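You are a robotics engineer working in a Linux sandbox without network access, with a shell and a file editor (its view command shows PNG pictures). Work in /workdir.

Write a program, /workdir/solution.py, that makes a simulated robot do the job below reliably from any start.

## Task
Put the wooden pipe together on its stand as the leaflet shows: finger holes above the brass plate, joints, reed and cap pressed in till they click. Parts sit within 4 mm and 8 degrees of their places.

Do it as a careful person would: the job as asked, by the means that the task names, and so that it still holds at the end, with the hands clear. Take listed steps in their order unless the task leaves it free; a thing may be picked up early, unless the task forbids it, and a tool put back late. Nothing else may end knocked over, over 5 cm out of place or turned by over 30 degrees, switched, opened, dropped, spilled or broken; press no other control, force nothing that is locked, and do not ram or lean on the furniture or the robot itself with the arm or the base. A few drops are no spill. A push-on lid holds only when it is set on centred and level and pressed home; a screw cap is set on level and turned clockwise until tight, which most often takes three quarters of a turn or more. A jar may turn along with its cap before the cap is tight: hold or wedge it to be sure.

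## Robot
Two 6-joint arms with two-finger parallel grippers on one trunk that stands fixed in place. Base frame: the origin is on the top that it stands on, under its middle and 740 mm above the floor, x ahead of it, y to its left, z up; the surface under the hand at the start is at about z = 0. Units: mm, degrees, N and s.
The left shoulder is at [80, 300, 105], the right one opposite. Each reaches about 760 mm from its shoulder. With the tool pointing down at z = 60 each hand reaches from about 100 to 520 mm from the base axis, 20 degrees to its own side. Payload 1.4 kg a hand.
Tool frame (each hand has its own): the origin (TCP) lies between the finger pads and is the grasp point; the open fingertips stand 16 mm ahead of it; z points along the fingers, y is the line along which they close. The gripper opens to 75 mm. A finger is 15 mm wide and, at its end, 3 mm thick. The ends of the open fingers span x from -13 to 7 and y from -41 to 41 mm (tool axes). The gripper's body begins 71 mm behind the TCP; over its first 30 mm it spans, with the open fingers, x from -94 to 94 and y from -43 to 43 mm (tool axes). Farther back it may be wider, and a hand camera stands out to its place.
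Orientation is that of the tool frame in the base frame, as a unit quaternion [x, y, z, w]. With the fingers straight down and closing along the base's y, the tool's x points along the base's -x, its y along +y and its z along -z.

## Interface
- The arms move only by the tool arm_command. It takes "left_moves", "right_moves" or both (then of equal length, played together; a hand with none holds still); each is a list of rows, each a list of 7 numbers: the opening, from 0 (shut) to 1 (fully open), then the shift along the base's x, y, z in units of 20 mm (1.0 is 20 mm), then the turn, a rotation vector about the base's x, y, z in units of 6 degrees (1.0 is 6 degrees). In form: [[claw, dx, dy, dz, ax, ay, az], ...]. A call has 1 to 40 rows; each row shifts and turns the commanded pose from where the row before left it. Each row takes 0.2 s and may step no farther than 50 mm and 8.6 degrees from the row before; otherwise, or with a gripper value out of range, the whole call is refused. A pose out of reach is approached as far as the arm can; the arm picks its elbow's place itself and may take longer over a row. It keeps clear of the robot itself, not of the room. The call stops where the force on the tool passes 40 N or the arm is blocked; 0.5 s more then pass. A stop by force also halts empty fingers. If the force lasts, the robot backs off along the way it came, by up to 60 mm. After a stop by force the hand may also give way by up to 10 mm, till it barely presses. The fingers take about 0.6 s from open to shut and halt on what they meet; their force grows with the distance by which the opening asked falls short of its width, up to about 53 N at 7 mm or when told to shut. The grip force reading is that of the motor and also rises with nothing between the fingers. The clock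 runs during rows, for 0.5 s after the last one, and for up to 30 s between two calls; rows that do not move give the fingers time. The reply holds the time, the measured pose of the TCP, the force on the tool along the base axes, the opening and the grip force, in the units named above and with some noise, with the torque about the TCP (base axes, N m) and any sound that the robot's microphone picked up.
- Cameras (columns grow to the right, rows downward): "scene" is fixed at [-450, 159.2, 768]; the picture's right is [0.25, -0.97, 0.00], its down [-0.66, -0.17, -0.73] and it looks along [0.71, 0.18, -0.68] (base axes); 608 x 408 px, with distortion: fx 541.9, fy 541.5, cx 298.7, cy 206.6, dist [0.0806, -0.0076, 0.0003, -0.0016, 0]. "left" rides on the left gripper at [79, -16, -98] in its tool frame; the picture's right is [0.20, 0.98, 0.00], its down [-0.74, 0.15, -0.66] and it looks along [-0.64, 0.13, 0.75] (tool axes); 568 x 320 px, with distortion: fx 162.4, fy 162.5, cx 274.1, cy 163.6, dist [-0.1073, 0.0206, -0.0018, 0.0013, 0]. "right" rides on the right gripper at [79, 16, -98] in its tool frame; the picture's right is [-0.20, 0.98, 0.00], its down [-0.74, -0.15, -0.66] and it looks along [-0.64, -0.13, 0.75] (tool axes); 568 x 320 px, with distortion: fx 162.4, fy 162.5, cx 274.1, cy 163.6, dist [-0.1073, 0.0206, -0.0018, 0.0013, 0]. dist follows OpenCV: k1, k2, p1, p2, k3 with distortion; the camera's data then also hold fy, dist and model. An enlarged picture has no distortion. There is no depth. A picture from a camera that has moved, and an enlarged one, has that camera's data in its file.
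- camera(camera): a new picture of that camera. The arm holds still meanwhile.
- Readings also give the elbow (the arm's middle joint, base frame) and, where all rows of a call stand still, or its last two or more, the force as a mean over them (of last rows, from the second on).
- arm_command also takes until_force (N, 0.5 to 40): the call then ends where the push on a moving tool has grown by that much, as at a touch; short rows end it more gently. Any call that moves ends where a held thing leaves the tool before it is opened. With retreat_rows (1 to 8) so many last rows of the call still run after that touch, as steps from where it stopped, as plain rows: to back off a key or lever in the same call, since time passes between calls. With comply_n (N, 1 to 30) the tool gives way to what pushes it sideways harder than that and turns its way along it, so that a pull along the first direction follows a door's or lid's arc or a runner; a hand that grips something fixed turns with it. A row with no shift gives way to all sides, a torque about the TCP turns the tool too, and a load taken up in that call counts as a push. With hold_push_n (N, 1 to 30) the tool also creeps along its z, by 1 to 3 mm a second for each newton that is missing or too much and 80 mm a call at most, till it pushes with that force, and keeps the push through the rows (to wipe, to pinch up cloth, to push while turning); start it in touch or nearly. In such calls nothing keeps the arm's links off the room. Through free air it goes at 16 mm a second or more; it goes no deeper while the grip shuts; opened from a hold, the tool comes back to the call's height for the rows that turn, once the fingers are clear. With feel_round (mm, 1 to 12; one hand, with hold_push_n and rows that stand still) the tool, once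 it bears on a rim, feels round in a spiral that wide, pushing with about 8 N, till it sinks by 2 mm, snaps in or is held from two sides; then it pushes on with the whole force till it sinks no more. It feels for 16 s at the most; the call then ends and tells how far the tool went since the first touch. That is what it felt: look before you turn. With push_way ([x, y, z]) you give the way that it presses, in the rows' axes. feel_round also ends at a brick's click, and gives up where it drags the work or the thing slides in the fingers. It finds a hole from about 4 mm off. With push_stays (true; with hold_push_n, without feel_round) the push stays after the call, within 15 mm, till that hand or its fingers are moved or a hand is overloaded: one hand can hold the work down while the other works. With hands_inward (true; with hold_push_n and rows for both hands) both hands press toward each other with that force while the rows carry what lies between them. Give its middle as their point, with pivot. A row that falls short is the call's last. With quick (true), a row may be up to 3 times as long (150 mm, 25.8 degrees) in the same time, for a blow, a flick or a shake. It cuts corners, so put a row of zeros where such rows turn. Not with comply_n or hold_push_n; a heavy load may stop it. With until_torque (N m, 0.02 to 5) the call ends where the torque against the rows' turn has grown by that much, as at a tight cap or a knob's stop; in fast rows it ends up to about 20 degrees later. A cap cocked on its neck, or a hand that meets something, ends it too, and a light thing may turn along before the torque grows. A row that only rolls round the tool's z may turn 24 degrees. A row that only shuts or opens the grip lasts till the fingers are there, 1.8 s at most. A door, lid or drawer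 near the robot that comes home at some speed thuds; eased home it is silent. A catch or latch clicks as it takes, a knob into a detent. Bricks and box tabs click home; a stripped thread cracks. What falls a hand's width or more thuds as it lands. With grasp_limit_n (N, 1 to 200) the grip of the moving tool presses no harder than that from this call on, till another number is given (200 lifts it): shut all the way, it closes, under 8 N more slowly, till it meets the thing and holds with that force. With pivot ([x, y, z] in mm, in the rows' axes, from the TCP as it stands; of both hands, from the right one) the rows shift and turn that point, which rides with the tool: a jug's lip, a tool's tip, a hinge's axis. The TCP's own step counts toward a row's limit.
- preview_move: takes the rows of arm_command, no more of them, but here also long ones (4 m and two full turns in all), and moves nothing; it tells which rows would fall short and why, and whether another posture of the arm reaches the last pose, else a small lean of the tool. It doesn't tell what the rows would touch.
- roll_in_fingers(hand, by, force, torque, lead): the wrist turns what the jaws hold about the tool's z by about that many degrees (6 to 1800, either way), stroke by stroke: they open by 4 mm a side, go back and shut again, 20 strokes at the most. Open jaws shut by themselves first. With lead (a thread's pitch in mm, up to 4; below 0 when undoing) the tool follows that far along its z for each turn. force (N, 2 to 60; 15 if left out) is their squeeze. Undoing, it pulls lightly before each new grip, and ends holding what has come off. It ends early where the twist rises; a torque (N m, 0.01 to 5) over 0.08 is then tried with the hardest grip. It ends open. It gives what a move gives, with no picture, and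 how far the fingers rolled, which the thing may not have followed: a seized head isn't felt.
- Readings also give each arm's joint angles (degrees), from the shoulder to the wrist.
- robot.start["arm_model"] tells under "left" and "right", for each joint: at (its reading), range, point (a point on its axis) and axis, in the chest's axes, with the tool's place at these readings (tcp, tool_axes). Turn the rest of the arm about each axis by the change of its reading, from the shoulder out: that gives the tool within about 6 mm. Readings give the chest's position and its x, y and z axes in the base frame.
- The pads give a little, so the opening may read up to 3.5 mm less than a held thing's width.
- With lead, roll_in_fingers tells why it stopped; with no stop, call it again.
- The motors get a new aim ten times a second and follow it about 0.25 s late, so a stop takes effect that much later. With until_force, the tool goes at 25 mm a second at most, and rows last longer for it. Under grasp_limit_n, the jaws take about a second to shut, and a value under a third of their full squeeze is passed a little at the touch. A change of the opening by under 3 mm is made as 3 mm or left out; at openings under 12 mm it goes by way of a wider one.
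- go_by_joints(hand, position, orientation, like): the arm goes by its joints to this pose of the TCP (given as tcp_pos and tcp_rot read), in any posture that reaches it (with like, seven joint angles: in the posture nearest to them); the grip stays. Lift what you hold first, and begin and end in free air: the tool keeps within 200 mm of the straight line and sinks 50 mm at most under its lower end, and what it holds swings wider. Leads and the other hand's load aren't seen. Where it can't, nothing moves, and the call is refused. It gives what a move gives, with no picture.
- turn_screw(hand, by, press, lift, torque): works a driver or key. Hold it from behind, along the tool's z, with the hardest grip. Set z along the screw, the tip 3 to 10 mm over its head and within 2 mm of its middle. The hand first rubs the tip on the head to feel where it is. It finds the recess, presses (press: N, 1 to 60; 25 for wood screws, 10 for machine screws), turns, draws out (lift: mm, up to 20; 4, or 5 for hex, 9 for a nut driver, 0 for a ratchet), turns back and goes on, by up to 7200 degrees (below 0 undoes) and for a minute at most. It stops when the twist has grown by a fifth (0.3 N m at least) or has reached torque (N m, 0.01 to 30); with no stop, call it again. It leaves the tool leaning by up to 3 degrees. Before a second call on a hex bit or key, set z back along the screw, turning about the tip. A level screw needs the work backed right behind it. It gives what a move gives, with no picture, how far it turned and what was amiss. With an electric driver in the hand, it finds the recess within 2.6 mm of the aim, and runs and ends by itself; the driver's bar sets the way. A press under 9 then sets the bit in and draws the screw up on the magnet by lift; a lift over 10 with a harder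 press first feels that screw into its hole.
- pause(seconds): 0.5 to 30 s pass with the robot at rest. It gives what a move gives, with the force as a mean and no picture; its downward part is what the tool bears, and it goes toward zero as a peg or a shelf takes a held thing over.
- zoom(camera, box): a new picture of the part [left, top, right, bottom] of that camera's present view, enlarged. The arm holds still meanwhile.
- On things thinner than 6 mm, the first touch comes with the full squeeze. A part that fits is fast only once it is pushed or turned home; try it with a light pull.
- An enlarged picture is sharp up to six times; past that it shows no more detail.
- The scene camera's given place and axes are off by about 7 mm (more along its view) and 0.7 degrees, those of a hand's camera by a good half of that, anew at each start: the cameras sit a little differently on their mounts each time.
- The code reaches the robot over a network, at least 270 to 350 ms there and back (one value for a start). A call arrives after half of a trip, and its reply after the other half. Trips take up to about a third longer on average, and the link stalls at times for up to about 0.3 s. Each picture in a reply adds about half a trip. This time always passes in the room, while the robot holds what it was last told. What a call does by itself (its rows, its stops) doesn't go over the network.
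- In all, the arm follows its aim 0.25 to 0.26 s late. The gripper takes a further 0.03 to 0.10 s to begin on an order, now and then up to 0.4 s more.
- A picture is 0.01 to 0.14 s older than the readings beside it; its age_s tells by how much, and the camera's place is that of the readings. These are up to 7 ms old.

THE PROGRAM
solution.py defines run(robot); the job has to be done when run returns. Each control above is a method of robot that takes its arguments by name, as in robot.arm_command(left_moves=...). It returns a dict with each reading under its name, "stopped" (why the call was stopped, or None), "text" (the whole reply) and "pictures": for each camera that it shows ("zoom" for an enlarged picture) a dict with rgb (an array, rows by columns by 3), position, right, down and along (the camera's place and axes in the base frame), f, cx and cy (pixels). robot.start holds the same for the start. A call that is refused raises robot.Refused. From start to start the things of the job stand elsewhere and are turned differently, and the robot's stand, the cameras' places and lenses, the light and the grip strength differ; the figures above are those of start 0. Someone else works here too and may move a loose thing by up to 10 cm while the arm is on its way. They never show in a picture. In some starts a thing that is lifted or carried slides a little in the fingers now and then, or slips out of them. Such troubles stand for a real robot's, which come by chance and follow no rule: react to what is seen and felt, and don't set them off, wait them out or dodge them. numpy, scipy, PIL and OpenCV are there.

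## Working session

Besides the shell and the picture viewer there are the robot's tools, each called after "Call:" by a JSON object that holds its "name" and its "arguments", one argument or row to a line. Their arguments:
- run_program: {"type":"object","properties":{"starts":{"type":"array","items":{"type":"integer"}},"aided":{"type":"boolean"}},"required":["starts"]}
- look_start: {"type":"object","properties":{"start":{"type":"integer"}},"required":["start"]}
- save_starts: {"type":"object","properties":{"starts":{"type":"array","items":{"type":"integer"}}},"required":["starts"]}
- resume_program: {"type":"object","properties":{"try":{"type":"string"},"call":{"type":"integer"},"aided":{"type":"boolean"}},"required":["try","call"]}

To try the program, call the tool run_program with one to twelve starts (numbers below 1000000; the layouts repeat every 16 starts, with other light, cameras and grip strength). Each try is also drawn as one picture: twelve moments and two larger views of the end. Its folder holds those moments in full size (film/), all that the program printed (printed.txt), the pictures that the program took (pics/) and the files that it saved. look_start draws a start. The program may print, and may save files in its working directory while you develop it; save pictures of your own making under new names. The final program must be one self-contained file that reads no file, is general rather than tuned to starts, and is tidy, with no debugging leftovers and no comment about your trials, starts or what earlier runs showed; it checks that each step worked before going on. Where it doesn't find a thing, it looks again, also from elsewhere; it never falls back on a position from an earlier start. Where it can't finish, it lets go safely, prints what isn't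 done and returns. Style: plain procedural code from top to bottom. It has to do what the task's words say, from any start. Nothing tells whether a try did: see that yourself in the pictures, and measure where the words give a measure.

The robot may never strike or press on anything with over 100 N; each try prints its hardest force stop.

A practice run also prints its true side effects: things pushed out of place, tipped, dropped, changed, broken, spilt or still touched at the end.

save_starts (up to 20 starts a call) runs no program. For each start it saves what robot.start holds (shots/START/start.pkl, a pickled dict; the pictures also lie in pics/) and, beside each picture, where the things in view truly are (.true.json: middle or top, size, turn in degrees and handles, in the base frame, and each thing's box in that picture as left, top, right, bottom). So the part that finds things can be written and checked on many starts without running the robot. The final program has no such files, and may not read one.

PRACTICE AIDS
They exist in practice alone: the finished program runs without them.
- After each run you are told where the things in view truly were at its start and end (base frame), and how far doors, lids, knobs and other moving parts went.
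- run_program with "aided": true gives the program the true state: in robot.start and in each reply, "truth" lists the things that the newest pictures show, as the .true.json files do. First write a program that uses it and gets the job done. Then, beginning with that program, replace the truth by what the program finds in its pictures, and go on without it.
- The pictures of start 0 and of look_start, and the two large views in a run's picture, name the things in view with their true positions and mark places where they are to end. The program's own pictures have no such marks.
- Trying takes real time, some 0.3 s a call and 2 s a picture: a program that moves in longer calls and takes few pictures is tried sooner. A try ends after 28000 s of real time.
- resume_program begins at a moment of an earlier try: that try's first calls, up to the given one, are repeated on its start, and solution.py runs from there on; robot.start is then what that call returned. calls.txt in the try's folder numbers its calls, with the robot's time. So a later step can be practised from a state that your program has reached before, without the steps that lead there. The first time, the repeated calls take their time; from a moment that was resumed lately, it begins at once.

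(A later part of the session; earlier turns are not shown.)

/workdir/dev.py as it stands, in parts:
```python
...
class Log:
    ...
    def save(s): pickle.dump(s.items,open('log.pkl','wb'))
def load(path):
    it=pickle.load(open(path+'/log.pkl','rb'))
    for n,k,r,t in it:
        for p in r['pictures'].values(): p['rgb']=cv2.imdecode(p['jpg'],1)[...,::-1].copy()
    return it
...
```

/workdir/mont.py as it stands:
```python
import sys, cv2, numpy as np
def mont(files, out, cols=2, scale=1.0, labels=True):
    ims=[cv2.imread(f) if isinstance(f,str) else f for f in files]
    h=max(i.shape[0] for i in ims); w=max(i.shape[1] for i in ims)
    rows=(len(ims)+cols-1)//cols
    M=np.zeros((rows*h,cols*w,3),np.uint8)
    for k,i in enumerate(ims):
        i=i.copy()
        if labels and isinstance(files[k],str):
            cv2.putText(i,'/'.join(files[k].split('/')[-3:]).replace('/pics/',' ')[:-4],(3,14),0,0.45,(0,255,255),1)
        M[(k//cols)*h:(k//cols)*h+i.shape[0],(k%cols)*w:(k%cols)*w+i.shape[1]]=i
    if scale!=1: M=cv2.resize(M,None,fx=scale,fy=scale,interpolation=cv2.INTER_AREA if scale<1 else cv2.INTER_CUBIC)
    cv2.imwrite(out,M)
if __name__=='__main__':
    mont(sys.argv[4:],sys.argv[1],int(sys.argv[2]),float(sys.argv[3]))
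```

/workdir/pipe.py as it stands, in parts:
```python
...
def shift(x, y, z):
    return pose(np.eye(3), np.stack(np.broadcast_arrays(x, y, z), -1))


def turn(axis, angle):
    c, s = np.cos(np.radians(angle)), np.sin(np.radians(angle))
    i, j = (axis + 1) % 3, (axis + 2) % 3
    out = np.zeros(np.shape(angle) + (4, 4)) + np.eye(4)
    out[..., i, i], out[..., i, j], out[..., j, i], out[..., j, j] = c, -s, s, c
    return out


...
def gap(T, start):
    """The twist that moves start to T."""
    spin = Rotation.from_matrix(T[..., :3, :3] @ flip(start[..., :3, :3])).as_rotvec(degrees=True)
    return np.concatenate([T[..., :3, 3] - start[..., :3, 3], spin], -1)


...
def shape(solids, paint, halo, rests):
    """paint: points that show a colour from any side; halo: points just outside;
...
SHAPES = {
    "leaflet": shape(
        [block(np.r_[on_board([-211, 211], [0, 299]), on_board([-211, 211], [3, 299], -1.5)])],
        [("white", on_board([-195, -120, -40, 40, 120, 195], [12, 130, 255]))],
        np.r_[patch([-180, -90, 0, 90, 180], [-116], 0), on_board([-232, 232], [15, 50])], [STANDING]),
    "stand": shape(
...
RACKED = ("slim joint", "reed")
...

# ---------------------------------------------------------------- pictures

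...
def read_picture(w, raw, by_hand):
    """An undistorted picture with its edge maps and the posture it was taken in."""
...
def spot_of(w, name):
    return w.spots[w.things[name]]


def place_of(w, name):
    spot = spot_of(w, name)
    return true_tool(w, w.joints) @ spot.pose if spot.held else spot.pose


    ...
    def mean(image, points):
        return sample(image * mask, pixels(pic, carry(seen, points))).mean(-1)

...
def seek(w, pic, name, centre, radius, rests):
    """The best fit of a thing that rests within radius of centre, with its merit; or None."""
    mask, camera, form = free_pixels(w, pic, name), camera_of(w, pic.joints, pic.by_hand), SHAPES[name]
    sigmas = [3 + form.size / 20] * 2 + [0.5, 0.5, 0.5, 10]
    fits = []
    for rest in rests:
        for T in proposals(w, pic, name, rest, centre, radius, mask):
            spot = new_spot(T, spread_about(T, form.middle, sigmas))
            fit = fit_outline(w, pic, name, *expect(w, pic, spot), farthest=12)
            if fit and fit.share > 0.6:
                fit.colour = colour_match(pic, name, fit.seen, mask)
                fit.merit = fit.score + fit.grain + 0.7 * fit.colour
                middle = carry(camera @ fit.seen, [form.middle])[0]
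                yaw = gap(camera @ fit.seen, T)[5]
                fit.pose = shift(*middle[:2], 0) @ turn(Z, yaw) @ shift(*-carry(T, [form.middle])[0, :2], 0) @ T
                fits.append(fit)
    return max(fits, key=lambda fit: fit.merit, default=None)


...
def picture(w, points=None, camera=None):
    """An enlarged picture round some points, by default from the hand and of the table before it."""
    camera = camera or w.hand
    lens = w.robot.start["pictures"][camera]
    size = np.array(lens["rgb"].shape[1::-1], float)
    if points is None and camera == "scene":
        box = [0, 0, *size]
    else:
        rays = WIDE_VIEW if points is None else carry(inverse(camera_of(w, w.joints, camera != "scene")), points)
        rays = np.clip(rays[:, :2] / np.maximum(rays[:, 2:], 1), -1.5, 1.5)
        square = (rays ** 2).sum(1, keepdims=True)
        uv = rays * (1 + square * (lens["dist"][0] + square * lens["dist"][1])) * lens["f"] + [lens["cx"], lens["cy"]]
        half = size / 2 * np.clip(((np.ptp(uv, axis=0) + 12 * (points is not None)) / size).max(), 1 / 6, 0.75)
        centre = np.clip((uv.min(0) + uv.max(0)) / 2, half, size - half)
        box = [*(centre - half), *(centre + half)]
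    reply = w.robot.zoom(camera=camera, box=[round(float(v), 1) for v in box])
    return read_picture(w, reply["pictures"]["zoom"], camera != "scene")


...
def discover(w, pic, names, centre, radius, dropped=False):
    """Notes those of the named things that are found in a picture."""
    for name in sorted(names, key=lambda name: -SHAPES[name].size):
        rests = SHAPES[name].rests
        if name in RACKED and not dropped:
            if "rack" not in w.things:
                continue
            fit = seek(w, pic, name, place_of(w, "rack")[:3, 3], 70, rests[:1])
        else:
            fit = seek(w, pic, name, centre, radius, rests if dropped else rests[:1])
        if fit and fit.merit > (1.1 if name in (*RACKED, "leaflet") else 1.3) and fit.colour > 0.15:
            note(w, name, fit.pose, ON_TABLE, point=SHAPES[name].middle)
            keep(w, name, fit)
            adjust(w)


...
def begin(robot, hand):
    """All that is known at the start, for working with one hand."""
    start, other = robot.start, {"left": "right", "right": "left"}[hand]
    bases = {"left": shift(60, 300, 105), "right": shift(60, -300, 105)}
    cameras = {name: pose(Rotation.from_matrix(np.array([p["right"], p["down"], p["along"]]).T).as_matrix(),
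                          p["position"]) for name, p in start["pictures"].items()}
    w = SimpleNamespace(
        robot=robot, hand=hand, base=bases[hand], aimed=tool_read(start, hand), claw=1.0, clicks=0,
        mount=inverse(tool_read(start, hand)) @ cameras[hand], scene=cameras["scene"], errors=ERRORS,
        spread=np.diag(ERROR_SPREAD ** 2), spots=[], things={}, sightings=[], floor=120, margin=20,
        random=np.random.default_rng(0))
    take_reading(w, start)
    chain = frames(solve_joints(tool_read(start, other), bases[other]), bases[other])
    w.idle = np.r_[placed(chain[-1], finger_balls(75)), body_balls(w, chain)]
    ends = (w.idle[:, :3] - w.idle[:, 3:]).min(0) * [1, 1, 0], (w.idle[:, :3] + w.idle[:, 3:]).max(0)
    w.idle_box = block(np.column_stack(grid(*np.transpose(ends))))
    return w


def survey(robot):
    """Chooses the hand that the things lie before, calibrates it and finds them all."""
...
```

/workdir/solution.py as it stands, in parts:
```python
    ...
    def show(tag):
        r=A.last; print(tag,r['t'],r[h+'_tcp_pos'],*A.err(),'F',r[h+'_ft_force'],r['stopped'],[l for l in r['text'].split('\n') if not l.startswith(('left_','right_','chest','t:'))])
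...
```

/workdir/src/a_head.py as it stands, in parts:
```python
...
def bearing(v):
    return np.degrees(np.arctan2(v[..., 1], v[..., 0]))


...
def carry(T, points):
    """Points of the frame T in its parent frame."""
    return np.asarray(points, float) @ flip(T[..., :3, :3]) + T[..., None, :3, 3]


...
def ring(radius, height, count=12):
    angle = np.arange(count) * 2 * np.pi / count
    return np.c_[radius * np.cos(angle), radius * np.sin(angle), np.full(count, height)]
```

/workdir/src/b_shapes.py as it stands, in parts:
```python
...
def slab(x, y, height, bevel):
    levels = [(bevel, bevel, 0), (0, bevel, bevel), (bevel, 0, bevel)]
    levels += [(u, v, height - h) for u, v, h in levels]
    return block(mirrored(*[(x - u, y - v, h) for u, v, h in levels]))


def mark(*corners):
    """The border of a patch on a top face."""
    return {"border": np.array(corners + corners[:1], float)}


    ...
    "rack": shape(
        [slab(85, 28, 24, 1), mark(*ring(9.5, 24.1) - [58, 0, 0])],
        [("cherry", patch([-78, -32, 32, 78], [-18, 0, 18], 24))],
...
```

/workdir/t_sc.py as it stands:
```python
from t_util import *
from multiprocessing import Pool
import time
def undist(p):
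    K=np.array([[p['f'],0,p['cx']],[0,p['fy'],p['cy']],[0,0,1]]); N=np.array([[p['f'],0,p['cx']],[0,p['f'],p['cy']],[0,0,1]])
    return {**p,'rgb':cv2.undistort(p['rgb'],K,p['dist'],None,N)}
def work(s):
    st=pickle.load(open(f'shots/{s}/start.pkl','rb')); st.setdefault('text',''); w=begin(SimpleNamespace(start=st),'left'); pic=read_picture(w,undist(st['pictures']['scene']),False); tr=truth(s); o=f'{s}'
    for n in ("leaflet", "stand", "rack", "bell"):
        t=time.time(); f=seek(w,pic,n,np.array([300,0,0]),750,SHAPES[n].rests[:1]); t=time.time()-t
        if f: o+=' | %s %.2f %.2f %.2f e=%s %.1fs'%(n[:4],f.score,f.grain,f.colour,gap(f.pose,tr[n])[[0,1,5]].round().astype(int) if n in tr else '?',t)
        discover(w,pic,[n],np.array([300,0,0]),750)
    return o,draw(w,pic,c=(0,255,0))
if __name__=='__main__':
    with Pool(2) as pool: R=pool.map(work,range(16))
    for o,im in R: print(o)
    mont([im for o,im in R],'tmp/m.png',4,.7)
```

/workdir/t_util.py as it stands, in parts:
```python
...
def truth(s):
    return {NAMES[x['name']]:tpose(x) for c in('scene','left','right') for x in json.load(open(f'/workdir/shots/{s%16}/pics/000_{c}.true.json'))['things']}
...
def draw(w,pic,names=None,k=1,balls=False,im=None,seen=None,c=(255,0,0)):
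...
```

View /workdir/start0/pics/000_scene.png

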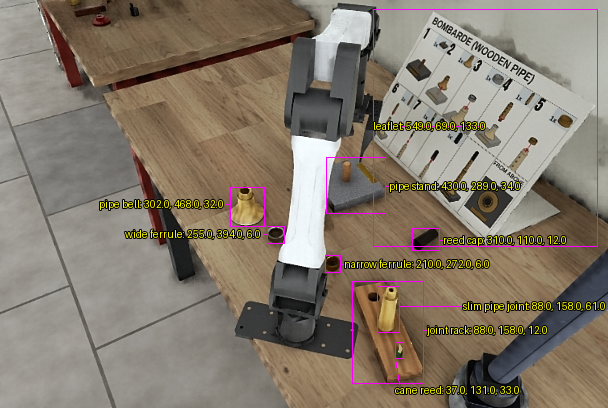

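View /workdir/tmp/m.png

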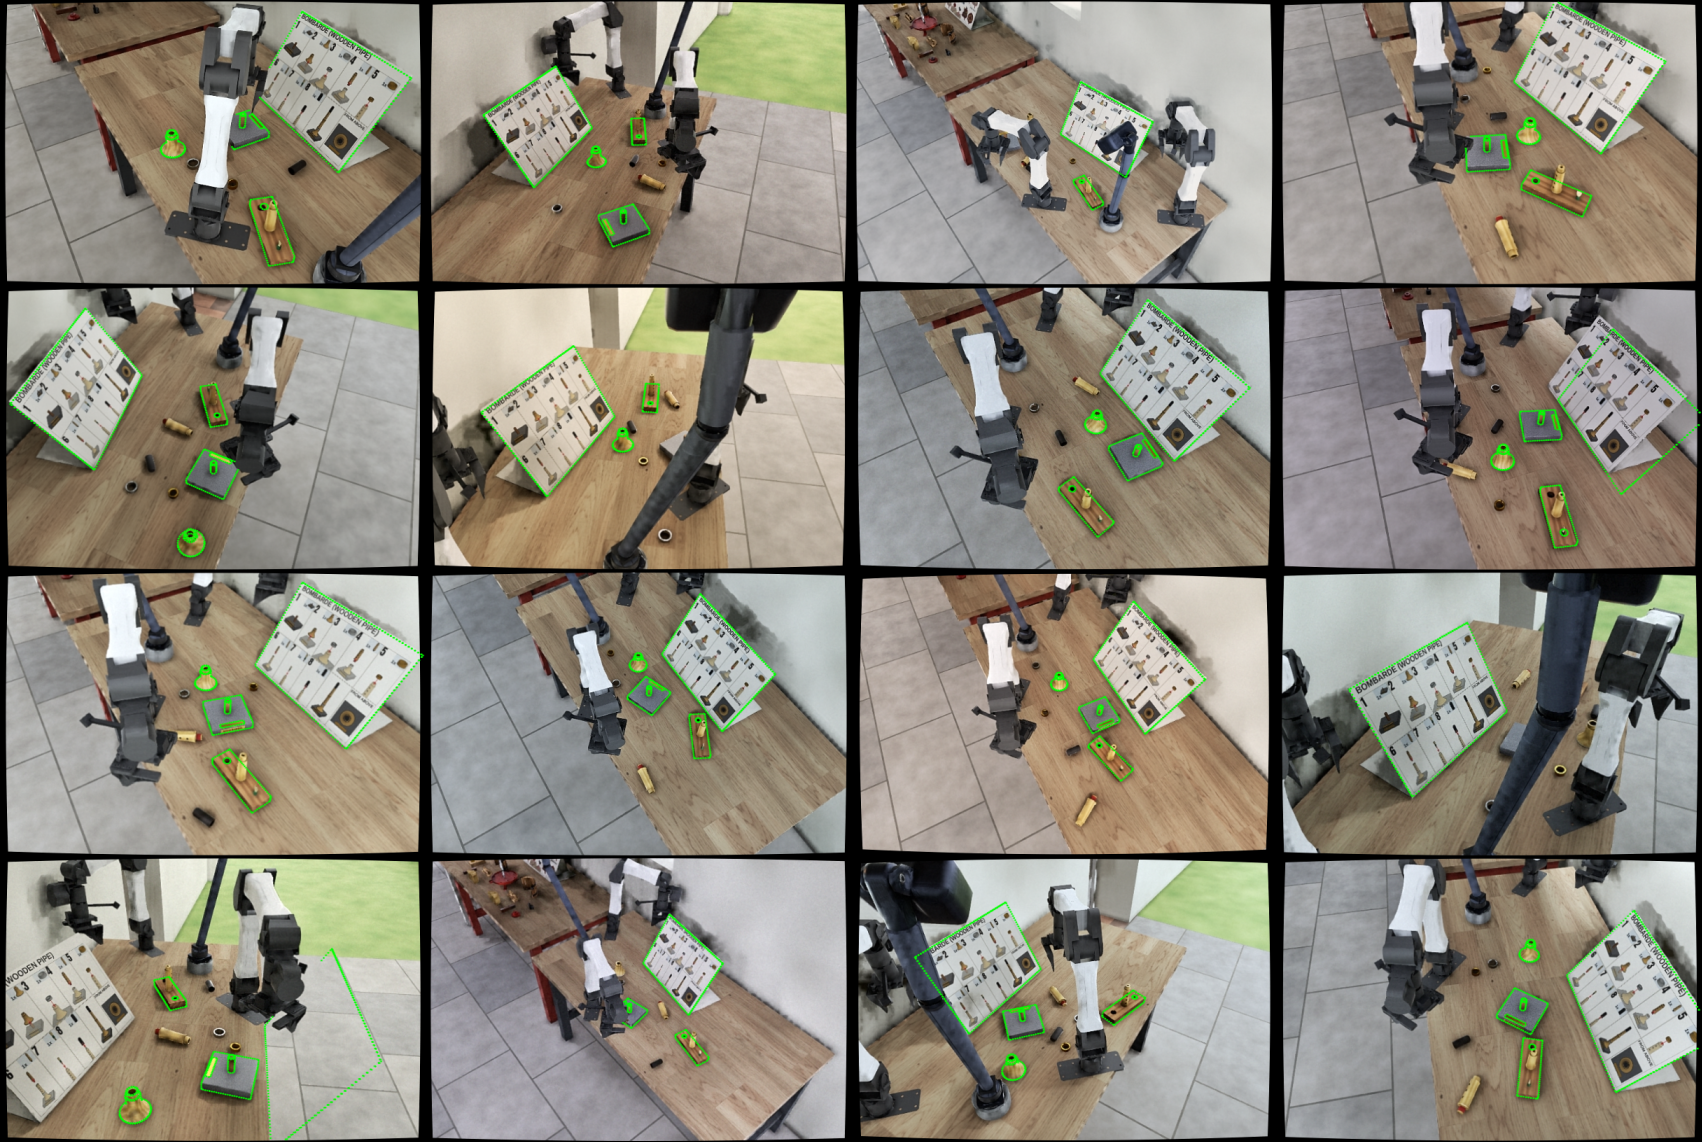

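```bash
cd /workdir && cat > t_lay.py <<'E'
from t_util import *
for s in range(16):
    tr=truth(s); b=np.array([60,300 if s in(0,1,2,4,12) else -300])
    print(s,' '.join('%s r%.0f a%.0f y%.0f |'%(n[:4],np.linalg.norm(carry(T,[SHAPES[n].middle])[0,:2]-b),bearing(carry(T,[SHAPES[n].middle])[0,:2]-b),bearing(T[:3,0]) if abs(T[2,2])>.5 else bearing(T[:3,2])) for n,T in sorted(tr.items())))
E
OMP_NUM_THREADS=1 python3 t_lay.py; ls runs; ls runs/006_start0 2>/dev/null | head; cat runs/006_start*/printed.txt | head -60
```

```text
0 bell r295 a35 y-152 | cap r314 a-37 y-37 | leaf r523 a-25 y-137 | narr r153 a-11 y60 | rack r145 a-79 y-152 | reed r171 a-98 y-152 | slim r145 a-79 y173 | stan r370 a-2 y40 | thic r271 a10 y-47 | wide r216 a26 y-4 |
1 bell r316 a-13 y-168 | cap r177 a-2 y-134 | leaf r503 a-26 y-138 | narr r97 a29 y-37 | rack r203 a-67 y-112 | slim r203 a-67 y-147 | stan r439 a39 y90 | thic r222 a38 y35 | wide r525 a13 y179 |
2 bell r515 a18 y-20 | cap r187 a29 y-126 | leaf r441 a-31 y-124 | narr r270 a-21 y-99 | rack r204 a-68 y-144 | slim r204 a-68 y-179 | stan r415 a38 y116 | thic r259 a28 y-110 | wide r591 a30 y-138 |
3 bell r268 a17 y18 | cap r187 a40 y30 | leaf r438 a38 y-34 | narr r348 a88 y-19 | rack r402 a-15 y-8 | reed r460 a-14 y-8 | slim r402 a-15 y-43 | stan r173 a-14 y116 | thic r417 a-42 y-137 | wide r163 a88 y-154 |
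4 bell r461 a44 y-116 | cap r367 a8 y85 | leaf r512 a-25 y-125 | narr r370 a27 y112 | rack r138 a-46 y-99 | reed r179 a-61 y-99 | slim r138 a-46 y-134 | stan r251 a37 y-48 | thic r248 a-12 y131 | wide r447 a13 y13 |
5 bell r312 a10 y-37 | cap r356 a-3 y160 | leaf r471 a26 y-61 | narr r206 a14 y77 | rack r505 a-23 y-42 | reed r560 a-25 y-42 | slim r505 a-23 y-77 | stan r188 a-30 y1 | thic r474 a-32 y77 | wide r172 a105 y84 |
6 bell r307 a16 y79 | cap r194 a2 y126 | leaf r516 a25 y-47 | narr r126 a-50 y-71 | rack r372 a-32 y-38 | reed r429 a-33 y-38 | slim r372 a-32 y-73 | stan r434 a-1 y127 | thic r330 a46 y61 | wide r130 a53 y-155 |
7 bell r240 a-19 y-31 | cap r163 a14 y-92 | leaf r492 a26 y-46 | narr r360 a-39 y-126 | rack r472 a-24 y-58 | reed r521 a-28 y-58 | slim r472 a-24 y-93 | stan r303 a20 y119 | thic r216 a-53 y93 | wide r232 a71 y-75 |
8 bell r234 a53 y-172 | cap r374 a-47 y156 | leaf r535 a25 y-44 | narr r357 a34 y-47 | rack r354 a-26 y-43 | reed r410 a-28 y-43 | slim r354 a-26 y-78 | stan r246 a13 y28 | thic r147 a-22 y101 | wide r146 a53 y116 |
9 bell r236 a53 y-83 | leaf r456 a21 y-47 | narr r219 a86 y-136 | rack r444 a-11 y-75 | reed r472 a-17 y-75 | slim r444 a-11 y-110 | stan r222 a12 y155 | thic r401 a-47 y-140 | wide r107 a44 y33 |
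10 bell r196 a37 y-12 | cap r345 a-29 y-137 | leaf r500 a23 y-47 | narr r154 a-15 y-37 | rack r464 a-20 y-37 | reed r519 a-22 y-37 | slim r464 a-20 y-72 | stan r356 a2 y42 | thic r541 a-42 y-20 | wide r185 a82 y56 |
11 bell r255 a-38 y-112 | cap r380 a-40 y132 | leaf r433 a31 y-60 | narr r129 a-5 y113 | rack r451 a-31 y-52 | slim r451 a-31 y-87 | stan r253 a4 y-49 | thic r561 a-13 y114 | wide r220 a64 y-134 |
12 bell r507 a18 y-10 | cap r162 a-89 y-115 | narr r210 a41 y-131 | rack r254 a-56 y-105 | reed r295 a-65 y-105 | slim r254 a-56 y-140 | stan r322 a41 y35 | thic r271 a-1 y117 | wide r163 a22 y-91 |
13 bell r257 a70 y134 | cap r451 a-44 y38 | leaf r441 a27 y-54 | narr r139 a-59 y96 | rack r517 a-24 y-55 | reed r567 a-27 y-55 | slim r517 a-24 y-90 | stan r184 a-14 y-33 | thic r335 a-2 y-12 | wide r193 a54 y162 |
14 bell r234 a82 y-125 | cap r155 a30 y139 | leaf r485 a34 y-46 | narr r100 a36 y40 | rack r278 a-42 y-61 | reed r334 a-45 y-61 | slim r278 a-42 y-96 | stan r280 a39 y94 | thic r313 a6 y102 | wide r192 a-5 y-153 |
15 bell r314 a47 y-86 | cap r298 a-40 y64 | narr r117 a28 y-36 | rack r461 a-19 y-64 | reed r503 a-23 y-64 | slim r461 a-19 y-99 | stan r320 a1 y4 | thic r462 a-42 y13 | wide r177 a42 y-36 |
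002_start0
003_start0
004_start12
004_start15
004_start4
004_start8
005_start0
005_start1
005_start10
005_start13
005_start14
005_start2
005_start3
005_start4
005_start6
005_start7
005_start8
005_start9
006_start10
006_start12
plain [ 0.5  0.1  0.1  0.1] [ 0.4  0.2  0.4  0.2] [ 0.3  0.3  0.3  0.1] [ 0.3  0.4  0.2  0.2] last [-0.2 -0.0 -0.1] [ 0.1 -0.1 -0.2] cmd-goal [ 0.4 -0.3  0.4]
still [ 0.2  0.3  0.3  0.3] [ 0.1  0.3  0.3  0.3] [ 1.0  1.0  0.9  0.9] [ 0.3  0.2  0.1  0.1] last [-0.1  0.1  0.3] [ 0.0 -0.2 -0.4] cmd-goal [ 0.0  0.0  0.0]
dither [ 0.3  0.7  0.8  0.9] [ 0.5  0.8  1.1  1.2] [ 0.9  1.2  2.0  1.0] [ 1.4  1.6  1.3  1.0] last [-1.0  0.1 -0.2] [ 0.0  0.1  0.0] cmd-goal [-0.0  0.0 -0.0]
gbj [ 0.7  1.0  1.0  1.0] [ 1.0  0.9  0.9  0.9] [ 0.2  0.4  0.4  0.4] [ 0.6  0.5  0.6  0.6] last [ 0.4 -0.5  0.6] [-0.1 -0.3 -0.1] cmd-goal [ 0.0  0.0  0.0]
above [ 0.4  0.3  0.5  0.2] [ 0.9  0.5  0.8  0.4] [ 0.4  0.9  0.8  0.3] [ 0.5  0.7  0.3  0.7] last [ 0.3  0.6 -0.0] [-0.2 -0.1  0.1] cmd-goal [ 0.1 -0.5  0.2]
down [-0.4  0.1  0.0] [ 0.2  0.3  0.3] [0.3, -0.2, 1.0]
down [-0.1  0.2  0.0] [ 0.2  0.2  0.5] [0.4, 0.5, 0.9]
down [-0.2  0.0 -0.3] [ 0.2  0.3  0.4] [0.5, 0.5, 1.0]
down [ 0.0 -0.2  0.2] [ 0.2  0.3  0.4] [0.3, -0.6, -0.1]
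down [-1.0 -0.3 -0.2] [ 0.2  0.3  0.3] [1.5, 0.2, 1.9]
down [-0.8 -0.1  0.8] [ 0.2  0.2  0.3] [0.6, 0.9, 1.7]
free 140.7 [365.8, -287.8, 66.0] [-0.2  0.2  1.0] [ 0.1  0.1  0.3] F [0.2, 0.5, 2.0] None ["right joints allow a turn about the tool's z of: [120.0, -120.0]"]
touch 144.6 [371.8, -287.7, 25.4] [ 5.8  0.3  5.4] [ 0.1 -1.7  0.0] F [0.0, 0.4, 4.4] None ["right joints allow a turn about the tool's z of: [120.0, -120.0]"]
push 5 147.4 [378.9, -287.2, 24.3] [ 7.1  0.5 -1.1] [ 0.0 -1.9  0.0] F [0.8, -0.6, 4.7] None ["right joints allow a turn about the tool's z of: [120.0, -120.0]"]
push 15 150.3 [394.5, -285.0, 17.0] [22.7  2.7 -8.4] [ 0.7 -6.7  0.4] F [-6.0, -0.8, 15.1] None ["right joints allow a turn about the tool's z of: [120.0, -120.0]"]
STOP stopped in row 4 (right hand): the force on the tool passed its limit at 45 N (the readings are from after the stop); the commanded pose is now the measured one
push 30 152.0 [407.9, -274.2, 20.9] [36.1 13.5 -4.5] [  3.3 -10.7   2.6] F [-3.9, -1.2, 7.9] stopped in row 4 (right hand): the force on the tool passed its limit at 45 N (the readings are from after the stop); the commanded pose is now the measured one ["right joints allow a turn about the tool's z of: [120.0, -120.0]", 'stops so far: 1, the hardest at 45 N', 'stopped in row 4 (right hand): the force on the tool passed its limit at 45 N (the readings are from after the stop); the commanded pose is now the measured one']
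still 153.4 [407.9, -274.8, 20.8] [36.1 12.9 -4.6] [  3.2 -10.7   2.3] F [-2.8, 0.0, 7.3] None ["right joints allow a turn about the tool's z of: [120.0, -120.0]", 'stops so far: 1, the hardest at 45 N']
plain 155.1 [407.3, -274.0, 18.5] [35.5 13.7 -2.9] [  3.4 -10.3   2.4] F [-7.7, -3.1, 25.4] None ["right joints allow a turn about the tool's z of: [120.0, -120.0]", 'stops so far: 1, the hardest at 45 N']
STOP stopped in row 3 (right hand): the force on the tool passed its limit at 47 N (the readings are from after the stop); the commanded pose is now the measured one
plain 156.5 [408.5, -271.6, 20.7] [ 36.7  16.1   3.3] [  4.2 -10.8   3.1] F [-6.7, -1.8, 15.3] stopped in row 3 (right hand): the force on the tool passed its limit at 47 N (the readings are from after the stop); the commanded pose is now the measured one ["right joints allow a turn about the tool's z of: [120.0, -120.0]", 'stops so far: 2, the hardest at 47 N', 'stopped in row 3 (right hand): the force on the tool passed its limit at 47 N (the readings are from after the stop); the commanded pose is now the measured one']
plain 158.2 [408.2, -271.4, 17.2] [ 36.4  16.3   3.8] [  4.5 -10.2   3.1] F [-8.5, -6.6, 33.7] None ["right joints allow a turn about the tool's z of: [120.0, -120.0]", 'stops so far: 2, the hardest at 47 N']
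STOP stopped in row 3 (right hand): the force on the tool passed its limit at 50 N (the readings are from after the stop); the commanded pose is now the measured one
plain 159.5 [409.6, -270.2, 20.7] [ 37.8  17.5  11.3] [  4.9 -10.9   3.6] F [-6.7, -2.4, 15.0] stopped in row 3 (right hand): the force on the tool passed its limit at 50 N (the readings are from after the stop); the commanded pose is now the measured one ["right joints allow a turn about the tool's z of: [120.0, -120.0]", 'stops so far: 3, the hardest at 50 N', 'stopped in row 3 (right hand): the force on the tool passed its limit at 50 N (the readings are from after the stop); the commanded pose is now the measured one']
STOP stopped in row 4 (right hand): the force on the tool passed its limit at 43 N (the readings are from after the stop); the commanded pose is now the measured one
plain 161.5 [410.4, -267.4, 20.8] [ 38.6  20.3  15.4] [  5.6 -10.9   4.4] F [-6.4, -2.8, 15.4] stopped in row 4 (right hand): the force on the tool passed its limit at 43 N (the readings are from after the stop); the commanded pose is now the measured one ["right joints allow a turn about the tool's z of: [120.0, -120.0]", 'stops so far: 4, the hardest at 50 N', 'stopped in row 4 (right hand): the force on the tool passed its limit at 43 N (the readings are from after the stop); the commanded pose is now the measured one']
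up 162.8 [408.6, -268.8, 66.6] [ 36.8  18.9  11.2] [  5.4 -10.2   4.2] F [0.1, -0.2, -1.5] None ["right joints allow a turn about the tool's z of: [120.0, -120.0]", 'stops so far: 4, the hardest at 50 N']
plain [ 3.1  0.7  0.6  0.7] [ 1.4  0.5  0.7  0.3] [ 1.1  0.1  0.2  0.6] [ 0.5  1.9  0.6  0.9] last [ 0.8 -0.3 -0.0] [ 0.1  0.0 -0.1] cmd-goal [-1.5 -0.9  1.8]
still [ 2.4  2.4  2.3  2.3] [ 1.0  0.9  0.9  0.9] [ 0.9  0.9  0.9  0.9] [ 1.1  1.1  1.2  1.2] last [-0.1  1.2  0.2] [ 0.3  0.1 -0.0] cmd-goal [ 0.0  0.0  0.0]
dither [ 1.7  0.7  0.9  1.9] [ 0.2  1.1  1.3  0.9] [ 0.6  0.5  0.9  0.8] [ 0.9  0.5  0.6  0.5] last [-0.0 -0.5 -0.2] [ 0.0 -0.0  0.0] cmd-goal [ 0.0 -0.0  0.0]
gbj [ 0.2  0.2  0.2  0.2] [ 0.3  0.8  0.8  0.8] [ 1.1  0.8  0.8  0.8] [ 1.5  0.0  0.3  0.3] last [ 0.3 -0.2  0.5] [-0.1 -0.1  0.1] cmd-goal [ 0.0  0.0  0.0]
above [ 0.0  0.0  0.5  1.2] [ 1.8  1.8  1.2  0.8] [ 0.1  1.0  0.7  0.2] [ 0.5  1.8  1.3  0.8] last [ 0.2 -0.8  1.0] [ 0.1 -0.1 -0.1] cmd-goal [-0.0  0.4  0.1]
down [-0.2 -1.2 -0.4] [-0.2  0.3  0.1] [1.4, 1.0, 2.4]
down [-0.2 -0.9 -0.5] [-0.2  0.3  0.1] [0.3, -0.3, 1.4]
down [-0.4  0.3 -0.1] [-0.2  0.3  0.1] [0.5, -0.4, 0.9]
down [-0.3 -0.2 -0.1] [-0.2  0.4  0.1] [1.6, 0.8, 0.8]
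down [ 0.3  0.1  0.6] [-0.2  0.3  0.1] [0.4, 0.1, 0.8]
down [-0.2 -0.4  0.8] [-0.3  0.3 -0.1] [-0.3, 0.6, 1.1]
free 134.2 [265.9, 479.0, 65.8] [ 1.5 -0.1  0.8] [ 0.2  0.1  0.1] F [1.2, 1.3, 0.3] None ["left joints allow a turn about the tool's z of: [120.0, -120.0]"]
STOP stopped in row 9 (left hand): the force on the tool changed by as much as was asked; the commanded pose now lies on the row's line, as far along as the tool got
touch 136.8 [265.4, 480.4, 46.4] [  1.0   1.3  26.4] [ 0.3 -0.1  0.1] F [-0.9, -0.6, 0.3] stopped in row 9 (left hand): the force on the tool changed by as much as was asked; the commanded pose now lies on the row's line, as far along as the tool got ["left joints allow a turn about the tool's z of: [120.0, -120.0]", "stopped in row 9 (left hand): the force on the tool changed by as much as was asked; the commanded pose now lies on the row's line, as far along as the tool got"]
push 5 139.6 [269.8, 484.8, 45.4] [ 4.4  4.4 -1.0] [ 1.2 -1.4  0.1] F [1.2, -0.9, 4.3] None ["left joints allow a turn about the tool's z of: [120.0, -120.0]"]
push 15 142.4 [289.3, 497.0, 39.7] [23.9 16.6 -6.7] [ 4.9 -7.1 -0.5] F [-0.1, -1.6, 10.2] None ["left joints allow a turn about the tool's z of: [120.0, -120.0]"]
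STOP stopped in row 8 (left hand): the force on the tool passed its limit at 47 N (the readings are from after the stop); the commanded pose is now the measured one
push 30 144.8 [322.6, 504.7, 46.3] [57.2 24.3 -0.1] [  9.0 -17.4  -4.1] F [-1.7, -1.7, 12.1] stopped in row 8 (left hand): the force on the tool passed its limit at 47 N (the readings are from after the stop); the commanded pose is now the measured one ["left joints allow a turn about the tool's z of: [120.0, -120.0]", 'stops so far: 1, the hardest at 47 N', 'stopped in row 8 (left hand): the force on the tool passed its limit at 47 N (the readings are from after the stop); the commanded pose is now the measured one']
still 146.2 [322.0, 505.5, 46.0] [56.6 25.1 -0.4] [  8.9 -17.2  -3.7] F [-0.1, -0.4, 11.0] None ["left joints allow a turn about the tool's z of: [120.0, -120.0]", 'stops so far: 1, the hardest at 47 N']
plain 147.8 [321.1, 504.1, 42.6] [ 55.7  23.7   0.2] [  8.2 -17.3  -3.7] F [-5.1, -1.8, 28.7] None ["left joints allow a turn about the tool's z of: [120.0, -120.0]", 'stops so far: 1, the hardest at 47 N']
STOP stopped in row 2 (left hand): the force on the tool passed its limit at 41 N (the readings are from after the stop); the commanded pose is now the measured one
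plain 148.9 [323.4, 503.3, 46.5] [ 58.0  22.9   8.1] [  8.1 -18.2  -4.2] F [-9.3, -1.1, 20.2] stopped in row 2 (left hand): the force on the tool passed its limit at 41 N (the readings are from after the stop); the commanded pose is now the measured one ["left joints allow a turn about the tool's z of: [120.0, -120.0]", 'stops so far: 2, the hardest at 47 N', 'stopped in row 2 (left hand): the force on the tool passed its limit at 41 N (the readings are from after the stop); the commanded pose is now the measured one']
STOP stopped in row 4 (left hand): the force on the tool passed its limit at 46 N (the readings are from after the stop); the commanded pose is now the measured one
plain 150.7 [324.7, 502.6, 46.0] [ 59.3  22.2  11.6] [  7.7 -18.3  -4.8] F [-8.0, -1.4, 19.9] stopped in row 4 (left hand): the force on the tool passed its limit at 46 N (the readings are from after the stop); the commanded pose is now the measured one ["left joints allow a turn about the tool's z of: [120.0, -120.0]", 'stops so far: 3, the hardest at 47 N', 'stopped in row 4 (left hand): the force on the tool passed its limit at 46 N (the readings are from after the stop); the commanded pose is now the measured one']
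plain 152.3 [324.5, 501.8, 42.3] [ 59.1  21.4  11.9] [  7.1 -18.2  -5.0] F [-14.0, -1.3, 36.0] None ["left joints allow a turn about the tool's z of: [120.0, -120.0]", 'stops so far: 3, the hardest at 47 N']
STOP stopped in row 3 (left hand): the force on the tool passed its limit at 55 N (the readings are from after the stop); the commanded pose is now the measured one
plain 153.6 [326.0, 501.6, 45.5] [ 60.6  21.2  19.1] [  7.2 -18.5  -5.5] F [-8.7, -1.7, 21.1] stopped in row 3 (left hand): the force on the tool passed its limit at 55 N (the readings are from after the stop); the commanded pose is now the measured one ["left joints allow a turn about the tool's z of: [120.0, -120.0]", 'stops so far: 4, the hardest at 55 N', 'stopped in row 3 (left hand): the force on the tool passed its limit at 55 N (the readings are from after the stop); the commanded pose is now the measured one']
up 154.8 [326.6, 501.2, 90.6] [ 61.2  20.8  14.2] [  7.0 -18.1  -5.1] F [-0.2, -0.2, -2.2] None ["left joints allow a turn about the tool's z of: [120.0, -120.0]", 'stops so far: 4, the hardest at 55 N']
```

```bash
cd /workdir && cat > t_base.py <<'E'
import re,glob,sys
def build(out='pipe.py',final=False):
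    s=''.join(open(f).read().rstrip('\n')+'\n\n\n' for f in sorted(glob.glob('/workdir/src/*.py')))
    if final: s=''.join(l for l in s.splitlines(True) if not l.rstrip().endswith('#DEV'))
    else: s+='def dbg(*a): pass\n'
    open('/workdir/'+out,'w').write(s.rstrip('\n')+'\n')
if __name__=='__main__':
    build()
    if 'final' in sys.argv: build('solution.py',True)
E
cat > harness.py <<'E'
"development harness: traces pipe.py, logs replies, keeps snapshots and checkpoints"
import sys,pickle,time,copy,traceback,os
import numpy as np, cv2
import pipe as P
from dev import Log
from types import SimpleNamespace
np.set_printoptions(suppress=True,linewidth=250,precision=1,floatmode='fixed')
cv2.setNumThreads(1)
NAMES={'pipe stand':'stand','joint rack':'rack','pipe bell':'bell','wide ferrule':'wide ferrule','narrow ferrule':'narrow ferrule','thick pipe joint':'thick joint','slim pipe joint':'slim joint','cane reed':'reed','reed cap':'cap','leaflet':'leaflet'}
def tpose(t): return P.shift(*t['centre'])@P.turn(2,t['yaw'])@P.turn(1,t['tilt'])@P.shift(0,0,-t['size'][2]/2)
def brief(v):
    if isinstance(v,SimpleNamespace): return '' if hasattr(v,'robot') else '<pic>' if hasattr(v,'rgb') else '<ns>'
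    if isinstance(v,np.ndarray): return 'T'+str(v[:3,3]) if v.shape==(4,4) else str(v) if v.size<9 else 'arr%s'%(v.shape,)
    if isinstance(v,(float,np.floating)): return '%.2f'%v
    if isinstance(v,dict): return '{..}'
    if isinstance(v,(list,tuple)): return '['+','.join(brief(a) for a in v[:10])+']'
    if callable(v): return 'fn'
    return str(v)
class H:
    def __init__(s,robot,traced,quiet=(),checkpoints=(),base=0):
        s.R=Log(robot); s.f=open('trace.txt','w'); s.depth=0; s.snaps={}; s.w=None; s.base=base; s.t0=time.process_time(); P.dbg=s.dbg; s.known={}
        for n in traced: s.trace(n,n in quiet,n in checkpoints)
        for n in('observe','discover'): s.snap(n)
        pic=P.picture
        def picture(w,*a,**k):
            p=pic(w,*a,**k); p.index=len(s.R.items)-1; s.shot(w,p); return p
        P.picture=picture
    def now(s): return next((r['t'] for n,k,r,t in s.R.items[::-1] if 't' in r),0)
    def dbg(s,*a): print('%4d %6.1f '%(s.base+len(s.R.items)-1,s.now())+'  '*s.depth+' '.join(brief(v) for v in a),file=s.f,flush=True)
    def trace(s,name,quiet,check):
        f=getattr(P,name)
        def g(*a,**k):
            if a and isinstance(a[0],SimpleNamespace) and hasattr(a[0],'robot'): s.w=a[0]
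            if check: s.check(s.w,name)
            args=','.join(x for x in [brief(v) for v in a]+['%s=%s'%(n,brief(v)) for n,v in k.items()] if x)
            if not quiet: s.dbg(name+'('+args+')')
            s.depth+=1
            try: r=f(*a,**k)
            finally: s.depth-=1
            if quiet: s.dbg(name+'('+args+')','->',r)
            elif r is not None: s.dbg(' ->',r)
            return r
        setattr(P,name,g)
    def shot(s,w,p):
        s.snaps[p.index]=SimpleNamespace(**{k:v for k,v in vars(w).items() if k not in('robot','sightings','spots','things','random','lenses')},things={n:i for i,n in enumerate(w.things)},spots=[copy.copy(P.spot_of(w,n)) for n in w.things],sightings=[])
    def snap(s,name):
        f=getattr(P,name)
        def g(w,pic,*a,**k):
            r=f(w,pic,*a,**k); s.shot(w,pic); return r
        setattr(P,name,g)
    def check(s,w,tag=''):
        n=s.base+len(s.R.items)-1; r=w.robot; w.robot=None; pickle.dump(w,open('w_%d.pkl'%n,'wb')); w.robot=r; s.dbg('CHECKPOINT',n,tag)
    def truth(s):
        for n,k,r,t in s.R.items:
            for x in r.get('truth') or []: s.known[NAMES[x['name']]]=tpose(x)
        return s.known
    def compare(s,w):
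        tr=s.truth(); names=[n for n in w.things if n in tr and n not in('leaflet',)]
        if len(names)<2: return
        a=np.array([P.carry(P.place_of(w,n),[P.SHAPES[n].middle])[0] for n in names]); b=np.array([P.carry(tr[n],[P.SHAPES[n].middle])[0] for n in names])
        ok=np.linalg.norm(a-b,axis=1)<50
        if ok.sum()<2: ok[:]=True
        u,v=a[ok]-a[ok].mean(0),b[ok]-b[ok].mean(0); ang=np.degrees(np.arctan2((u[:,0]*v[:,1]-u[:,1]*v[:,0]).sum(),(u[:,:2]*v[:,:2]).sum()))
        A=P.shift(*b[ok].mean(0)[:2],0)@P.turn(2,ang)@P.shift(*-a[ok].mean(0)[:2],0); out=[]
        for n in P.SHAPES:
            if n not in w.things: out.append(n[:5]+' MISSING'); continue
            if n not in tr: continue
            T=A@P.place_of(w,n); m=[P.SHAPES[n].middle]; d=P.carry(T,m)[0]-P.carry(tr[n],m)[0]
            out.append('%s %.1f/%.1f t%.0f'%(n[:5],np.linalg.norm(d[:2]),d[2],np.degrees(np.arccos(np.clip(T[:3,2]@tr[n][:3,2],-1,1))))+(' y%.0f'%P.gap(T,tr[n])[5] if n in('stand','rack','leaflet','reed') else ''))
        s.dbg('VS TRUTH','|'.join(out)); return '|'.join(out)
    def close(s):
        s.dbg('END cpu %.0f'%(time.process_time()-s.t0)); s.R.save(); pickle.dump(s.snaps,open('snaps.pkl','wb'))
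def resume(path,call,h):
    w=pickle.load(open('/workdir/runs/%s/w_%d.pkl'%(path,call),'rb')); w.robot=h.R; h.w=w; h.base=call; return w
E
cat > show.py <<'E'
"python3 show.py RUN i j k ... : overlays of the pictures with these call numbers (a-b: range)"
from t_util import *
def shots(run):
    it=load('runs/'+run); sn=pickle.load(open(f'runs/{run}/snaps.pkl','rb')); return it,sn
def get(it,sn,i):
    w=sn[i]; return w,read_picture(w,it[i][2]['pictures']['zoom'],it[i][1]['camera']!='scene')
if __name__=='__main__':
    run=sys.argv[1]; it,sn=shots(run); opt=dict(a.split('=') for a in sys.argv[2:] if '=' in a); base=int(open(f'runs/{run}/trace.txt').readline().split()[0]) if 'rel' in opt else 0
    want=[]
    for a in sys.argv[2:]:
        if '=' not in a: lo,hi=(a.split('-')*2)[:2]; want+=[i for i in sorted(sn) if int(lo)<=i+base<=int(hi)]
    ims=[]; k=float(opt.get('k',1))
    for i in want or sorted(sn):
        w,pic=get(it,sn,i); im=draw(w,pic,[] if 'raw' in opt else None,k=max(k,1),c=(0,255,0),balls='balls' in opt); im=cv2.resize(im,None,fx=320*max(k,1)/im.shape[0],fy=320*max(k,1)/im.shape[0],interpolation=cv2.INTER_AREA); im=cv2.copyMakeBorder(im,0,0,0,max(0,int(568*max(k,1))-im.shape[1]),0)
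        cv2.putText(im,str(i+base),(5,25),0,.9,(0,0,255),2); ims.append(im)
    mont(ims,'tmp/m.png',int(opt.get('c',3)),min(k,1))
E
cat mont.py
python3 - <<'E'
import re
p='/workdir/src/j_look.py'; s=open(p).read()
s=s.replace('''    lens = w.robot.start["pictures"][camera]
''','''    lens = w.lenses[camera]
''')
s=s.replace('''        if fit and fit.merit > (1.1 if name in (*RACKED, "leaflet") else 1.3) and fit.colour > 0.15:
''','''        if fit: dbg('seek', name, fit.merit, fit.score, fit.grain, fit.colour, fit.share, fit.pose)  #DEV
        if fit and fit.merit > (1.1 if name in RACKED else 1.3) and fit.colour > 0.15 and fit.score > 0.62 * (name == "leaflet"):
''')
open(p,'w').write(s)
p='/workdir/src/z_run.py'; s=open(p).read()
s=s.replace("random=np.random.default_rng(0))","lenses=start[\"pictures\"], random=np.random.default_rng(0))")
open(p,'w').write(s)
p='/workdir/src/g_find.py'; s=open(p).read()
s=s.replace("if fit and fit.share > 0.6:","if fit and fit.share > (0.4 if form.size > 200 else 0.6):")
open(p,'w').write(s)
E
python3 t_base.py; OMP_NUM_THREADS=1 python3 t_sc.py | cut -c1-200
```

```text
import sys, cv2, numpy as np
def mont(files, out, cols=2, scale=1.0, labels=True):
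    ims=[cv2.imread(f) if isinstance(f,str) else f for f in files]
    h=max(i.shape[0] for i in ims); w=max(i.shape[1] for i in ims)
    rows=(len(ims)+cols-1)//cols
    M=np.zeros((rows*h,cols*w,3),np.uint8)
    for k,i in enumerate(ims):
        i=i.copy()
        if labels and isinstance(files[k],str):
            cv2.putText(i,'/'.join(files[k].split('/')[-3:]).replace('/pics/',' ')[:-4],(3,14),0,0.45,(0,255,255),1)
        M[(k//cols)*h:(k//cols)*h+i.shape[0],(k%cols)*w:(k%cols)*w+i.shape[1]]=i
    if scale!=1: M=cv2.resize(M,None,fx=scale,fy=scale,interpolation=cv2.INTER_AREA if scale<1 else cv2.INTER_CUBIC)
    cv2.imwrite(out,M)
if __name__=='__main__':
    mont(sys.argv[4:],sys.argv[1],int(sys.argv[2]),float(sys.argv[3]))
0 | leaf 0.90 0.62 0.61 e=[-8 -3 -1] 0.4s | stan 0.85 0.53 0.36 e=[-15  -7   1] 0.4s | rack 0.48 0.40 0.83 e=[-7 -9 -4] 0.1s | bell 0.73 0.50 0.71 e=[ 2 -3 32] 0.1s
1 | leaf 0.90 0.67 0.83 e=[ 1  5  0] 0.5s | stan 0.90 0.60 0.94 e=[ 0  2  0] 1.1s | rack 0.76 0.35 0.58 e=[ 5  9 -1] 0.1s | bell 0.73 0.38 0.73 e=[   1    5  168] 0.1s
2 | leaf 0.91 0.69 0.77 e=[20 -7  0] 0.7s | stan 0.41 0.12 0.22 e=[-349 -541   24] 1.5s | rack 0.81 0.47 0.87 e=[13 -5  0] 0.1s | bell 0.43 0.23 0.15 e=[-256 -268  140] 0.1s
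3 | leaf 0.96 0.77 0.78 e=[ 9 -1  0] 0.5s | stan 0.80 0.61 0.66 e=[ 12   1   0] 0.7s | rack 0.83 0.52 0.93 e=[13 -1  0] 0.1s | bell 0.82 0.57 0.68 e=[ 13   3 -18] 0.1s
4 | leaf 0.97 0.77 0.84 e=[ 7  3 -1] 0.5s | stan 0.81 0.57 0.79 e=[10  6 -1] 1.1s | rack 0.67 0.48 0.78 e=[ 7 11 -2] 0.1s | bell 0.74 0.55 0.73 e=[10  6 -4] 0.2s
5 | leaf 0.86 0.59 0.84 e=[ 5  1 -1] 0.4s | stan 0.43 0.21 0.25 e=[  3   2 -90] 0.6s | rack 0.88 0.46 0.60 e=[-1  3  0] 0.1s | bell 0.75 0.40 0.74 e=[  0   3  96] 0.2s
6 | leaf 0.89 0.63 0.92 e=[ 0 -3  0] 0.4s | stan 0.90 0.62 0.88 e=[ 1 -4  1] 0.7s | rack 0.78 0.56 0.97 e=[ 4 -8  0] 0.1s | bell 0.77 0.50 0.76 e=[  2   1 -79] 0.1s
7 | leaf 0.59 0.38 0.68 e=[ 28 -45  -2] 0.4s | stan 0.75 0.57 0.95 e=[-26  24   0] 1.1s | rack 0.58 0.47 0.86 e=[-15  19 180] 0.1s | bell 0.75 0.56 0.66 e=[ -26   24 -149] 0.1s
8 | leaf 0.91 0.63 0.94 e=[-2 -5 -1] 0.5s | stan 0.75 0.62 0.96 e=[ 2 -1  0] 0.9s | rack 0.71 0.52 0.90 e=[ 1 -4  1] 0.1s | bell 0.80 0.54 0.70 e=[ -4   4 172] 0.2s
9 | leaf 0.87 0.65 0.94 e=[-8 17  0] 0.5s | stan 0.82 0.59 0.91 e=[-8 18  0] 1.2s | rack 0.76 0.57 0.92 e=[-10   7   0] 0.1s | bell 0.68 0.41 0.74 e=[ -8  19 -37] 0.1s
10 | leaf 0.91 0.68 0.94 e=[-10 -18   0] 0.4s | stan 0.87 0.59 0.88 e=[ -7 -20   1] 1.0s | rack 0.68 0.54 0.95 e=[ -5 -16   5] 0.1s | bell 0.72 0.51 0.70 e=[ -11  -15 -168] 0.1s
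11 | leaf 0.85 0.57 0.82 e=[ 11   2   0] 0.3s | stan 0.22 0.11 0.22 e=[  13   24  158] 0.4s | rack 0.39 0.18 0.04 e=[ 187  179 -138] 0.1s | bell 0.34 0.22 0.04 e=[ -92  174 -128] 0.1s
12 | leaf 0.50 0.34 0.63 e=? 0.5s | stan 0.89 0.63 0.71 e=[16 -7  1] 1.3s | rack 0.79 0.46 0.65 e=[ 24   1   0] 0.1s | bell 0.76 0.54 0.77 e=[12 -9 10] 0.2s
13 | leaf 0.94 0.68 0.84 e=[19 -9  0] 0.6s | stan 0.79 0.42 0.32 e=[ 18 -10 -90] 1.4s | rack 0.77 0.48 0.90 e=[ 16 -13   0] 0.1s | bell 0.62 0.27 0.52 e=[17 -1 46] 0.1s
14 | leaf 0.57 0.39 0.73 e=[ 19 -18   0] 0.4s | stan 0.83 0.54 0.94 e=[  4 -11  -1] 1.1s | rack 0.85 0.52 0.78 e=[-6 -9  0] 0.1s | bell 0.73 0.47 0.76 e=[  4  -9 -55] 0.1s
15 | leaf 0.92 0.70 0.93 e=? 0.3s | stan 0.82 0.60 0.94 e=[ 4 -8  0] 0.6s | rack 0.83 0.57 0.91 e=[ 5 -9  0] 0.1s | bell 0.68 0.49 0.72 e=[ -1   2 -34] 0.1s
```

```bash
cd /workdir && python3 - <<'E'
p='/workdir/src/b_shapes.py'; s=open(p).read()
s=s.replace("[slab(85, 28, 24, 1), mark(*ring(9.5, 24.1) - [58, 0, 0])],","[slab(85, 28, 24, 1)],")
open(p,'w').write(s)
E
python3 t_base.py
cat > solution.py <<'E'
import sys; sys.path.insert(0,'/workdir')
from harness import *
def run(robot):
    h=H(robot,['survey','search','calibrate','go_look','travel','straight','observe','route'],quiet=['travel','straight','observe','route'])
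    try:
        w=P.survey(h.R); print(h.compare(w)); print(h.now(),len(h.snaps),'pictures'); h.check(w)
    except Exception: h.dbg(traceback.format_exc()); print(traceback.format_exc())
    h.close()
E
```

```text
(no output)
```

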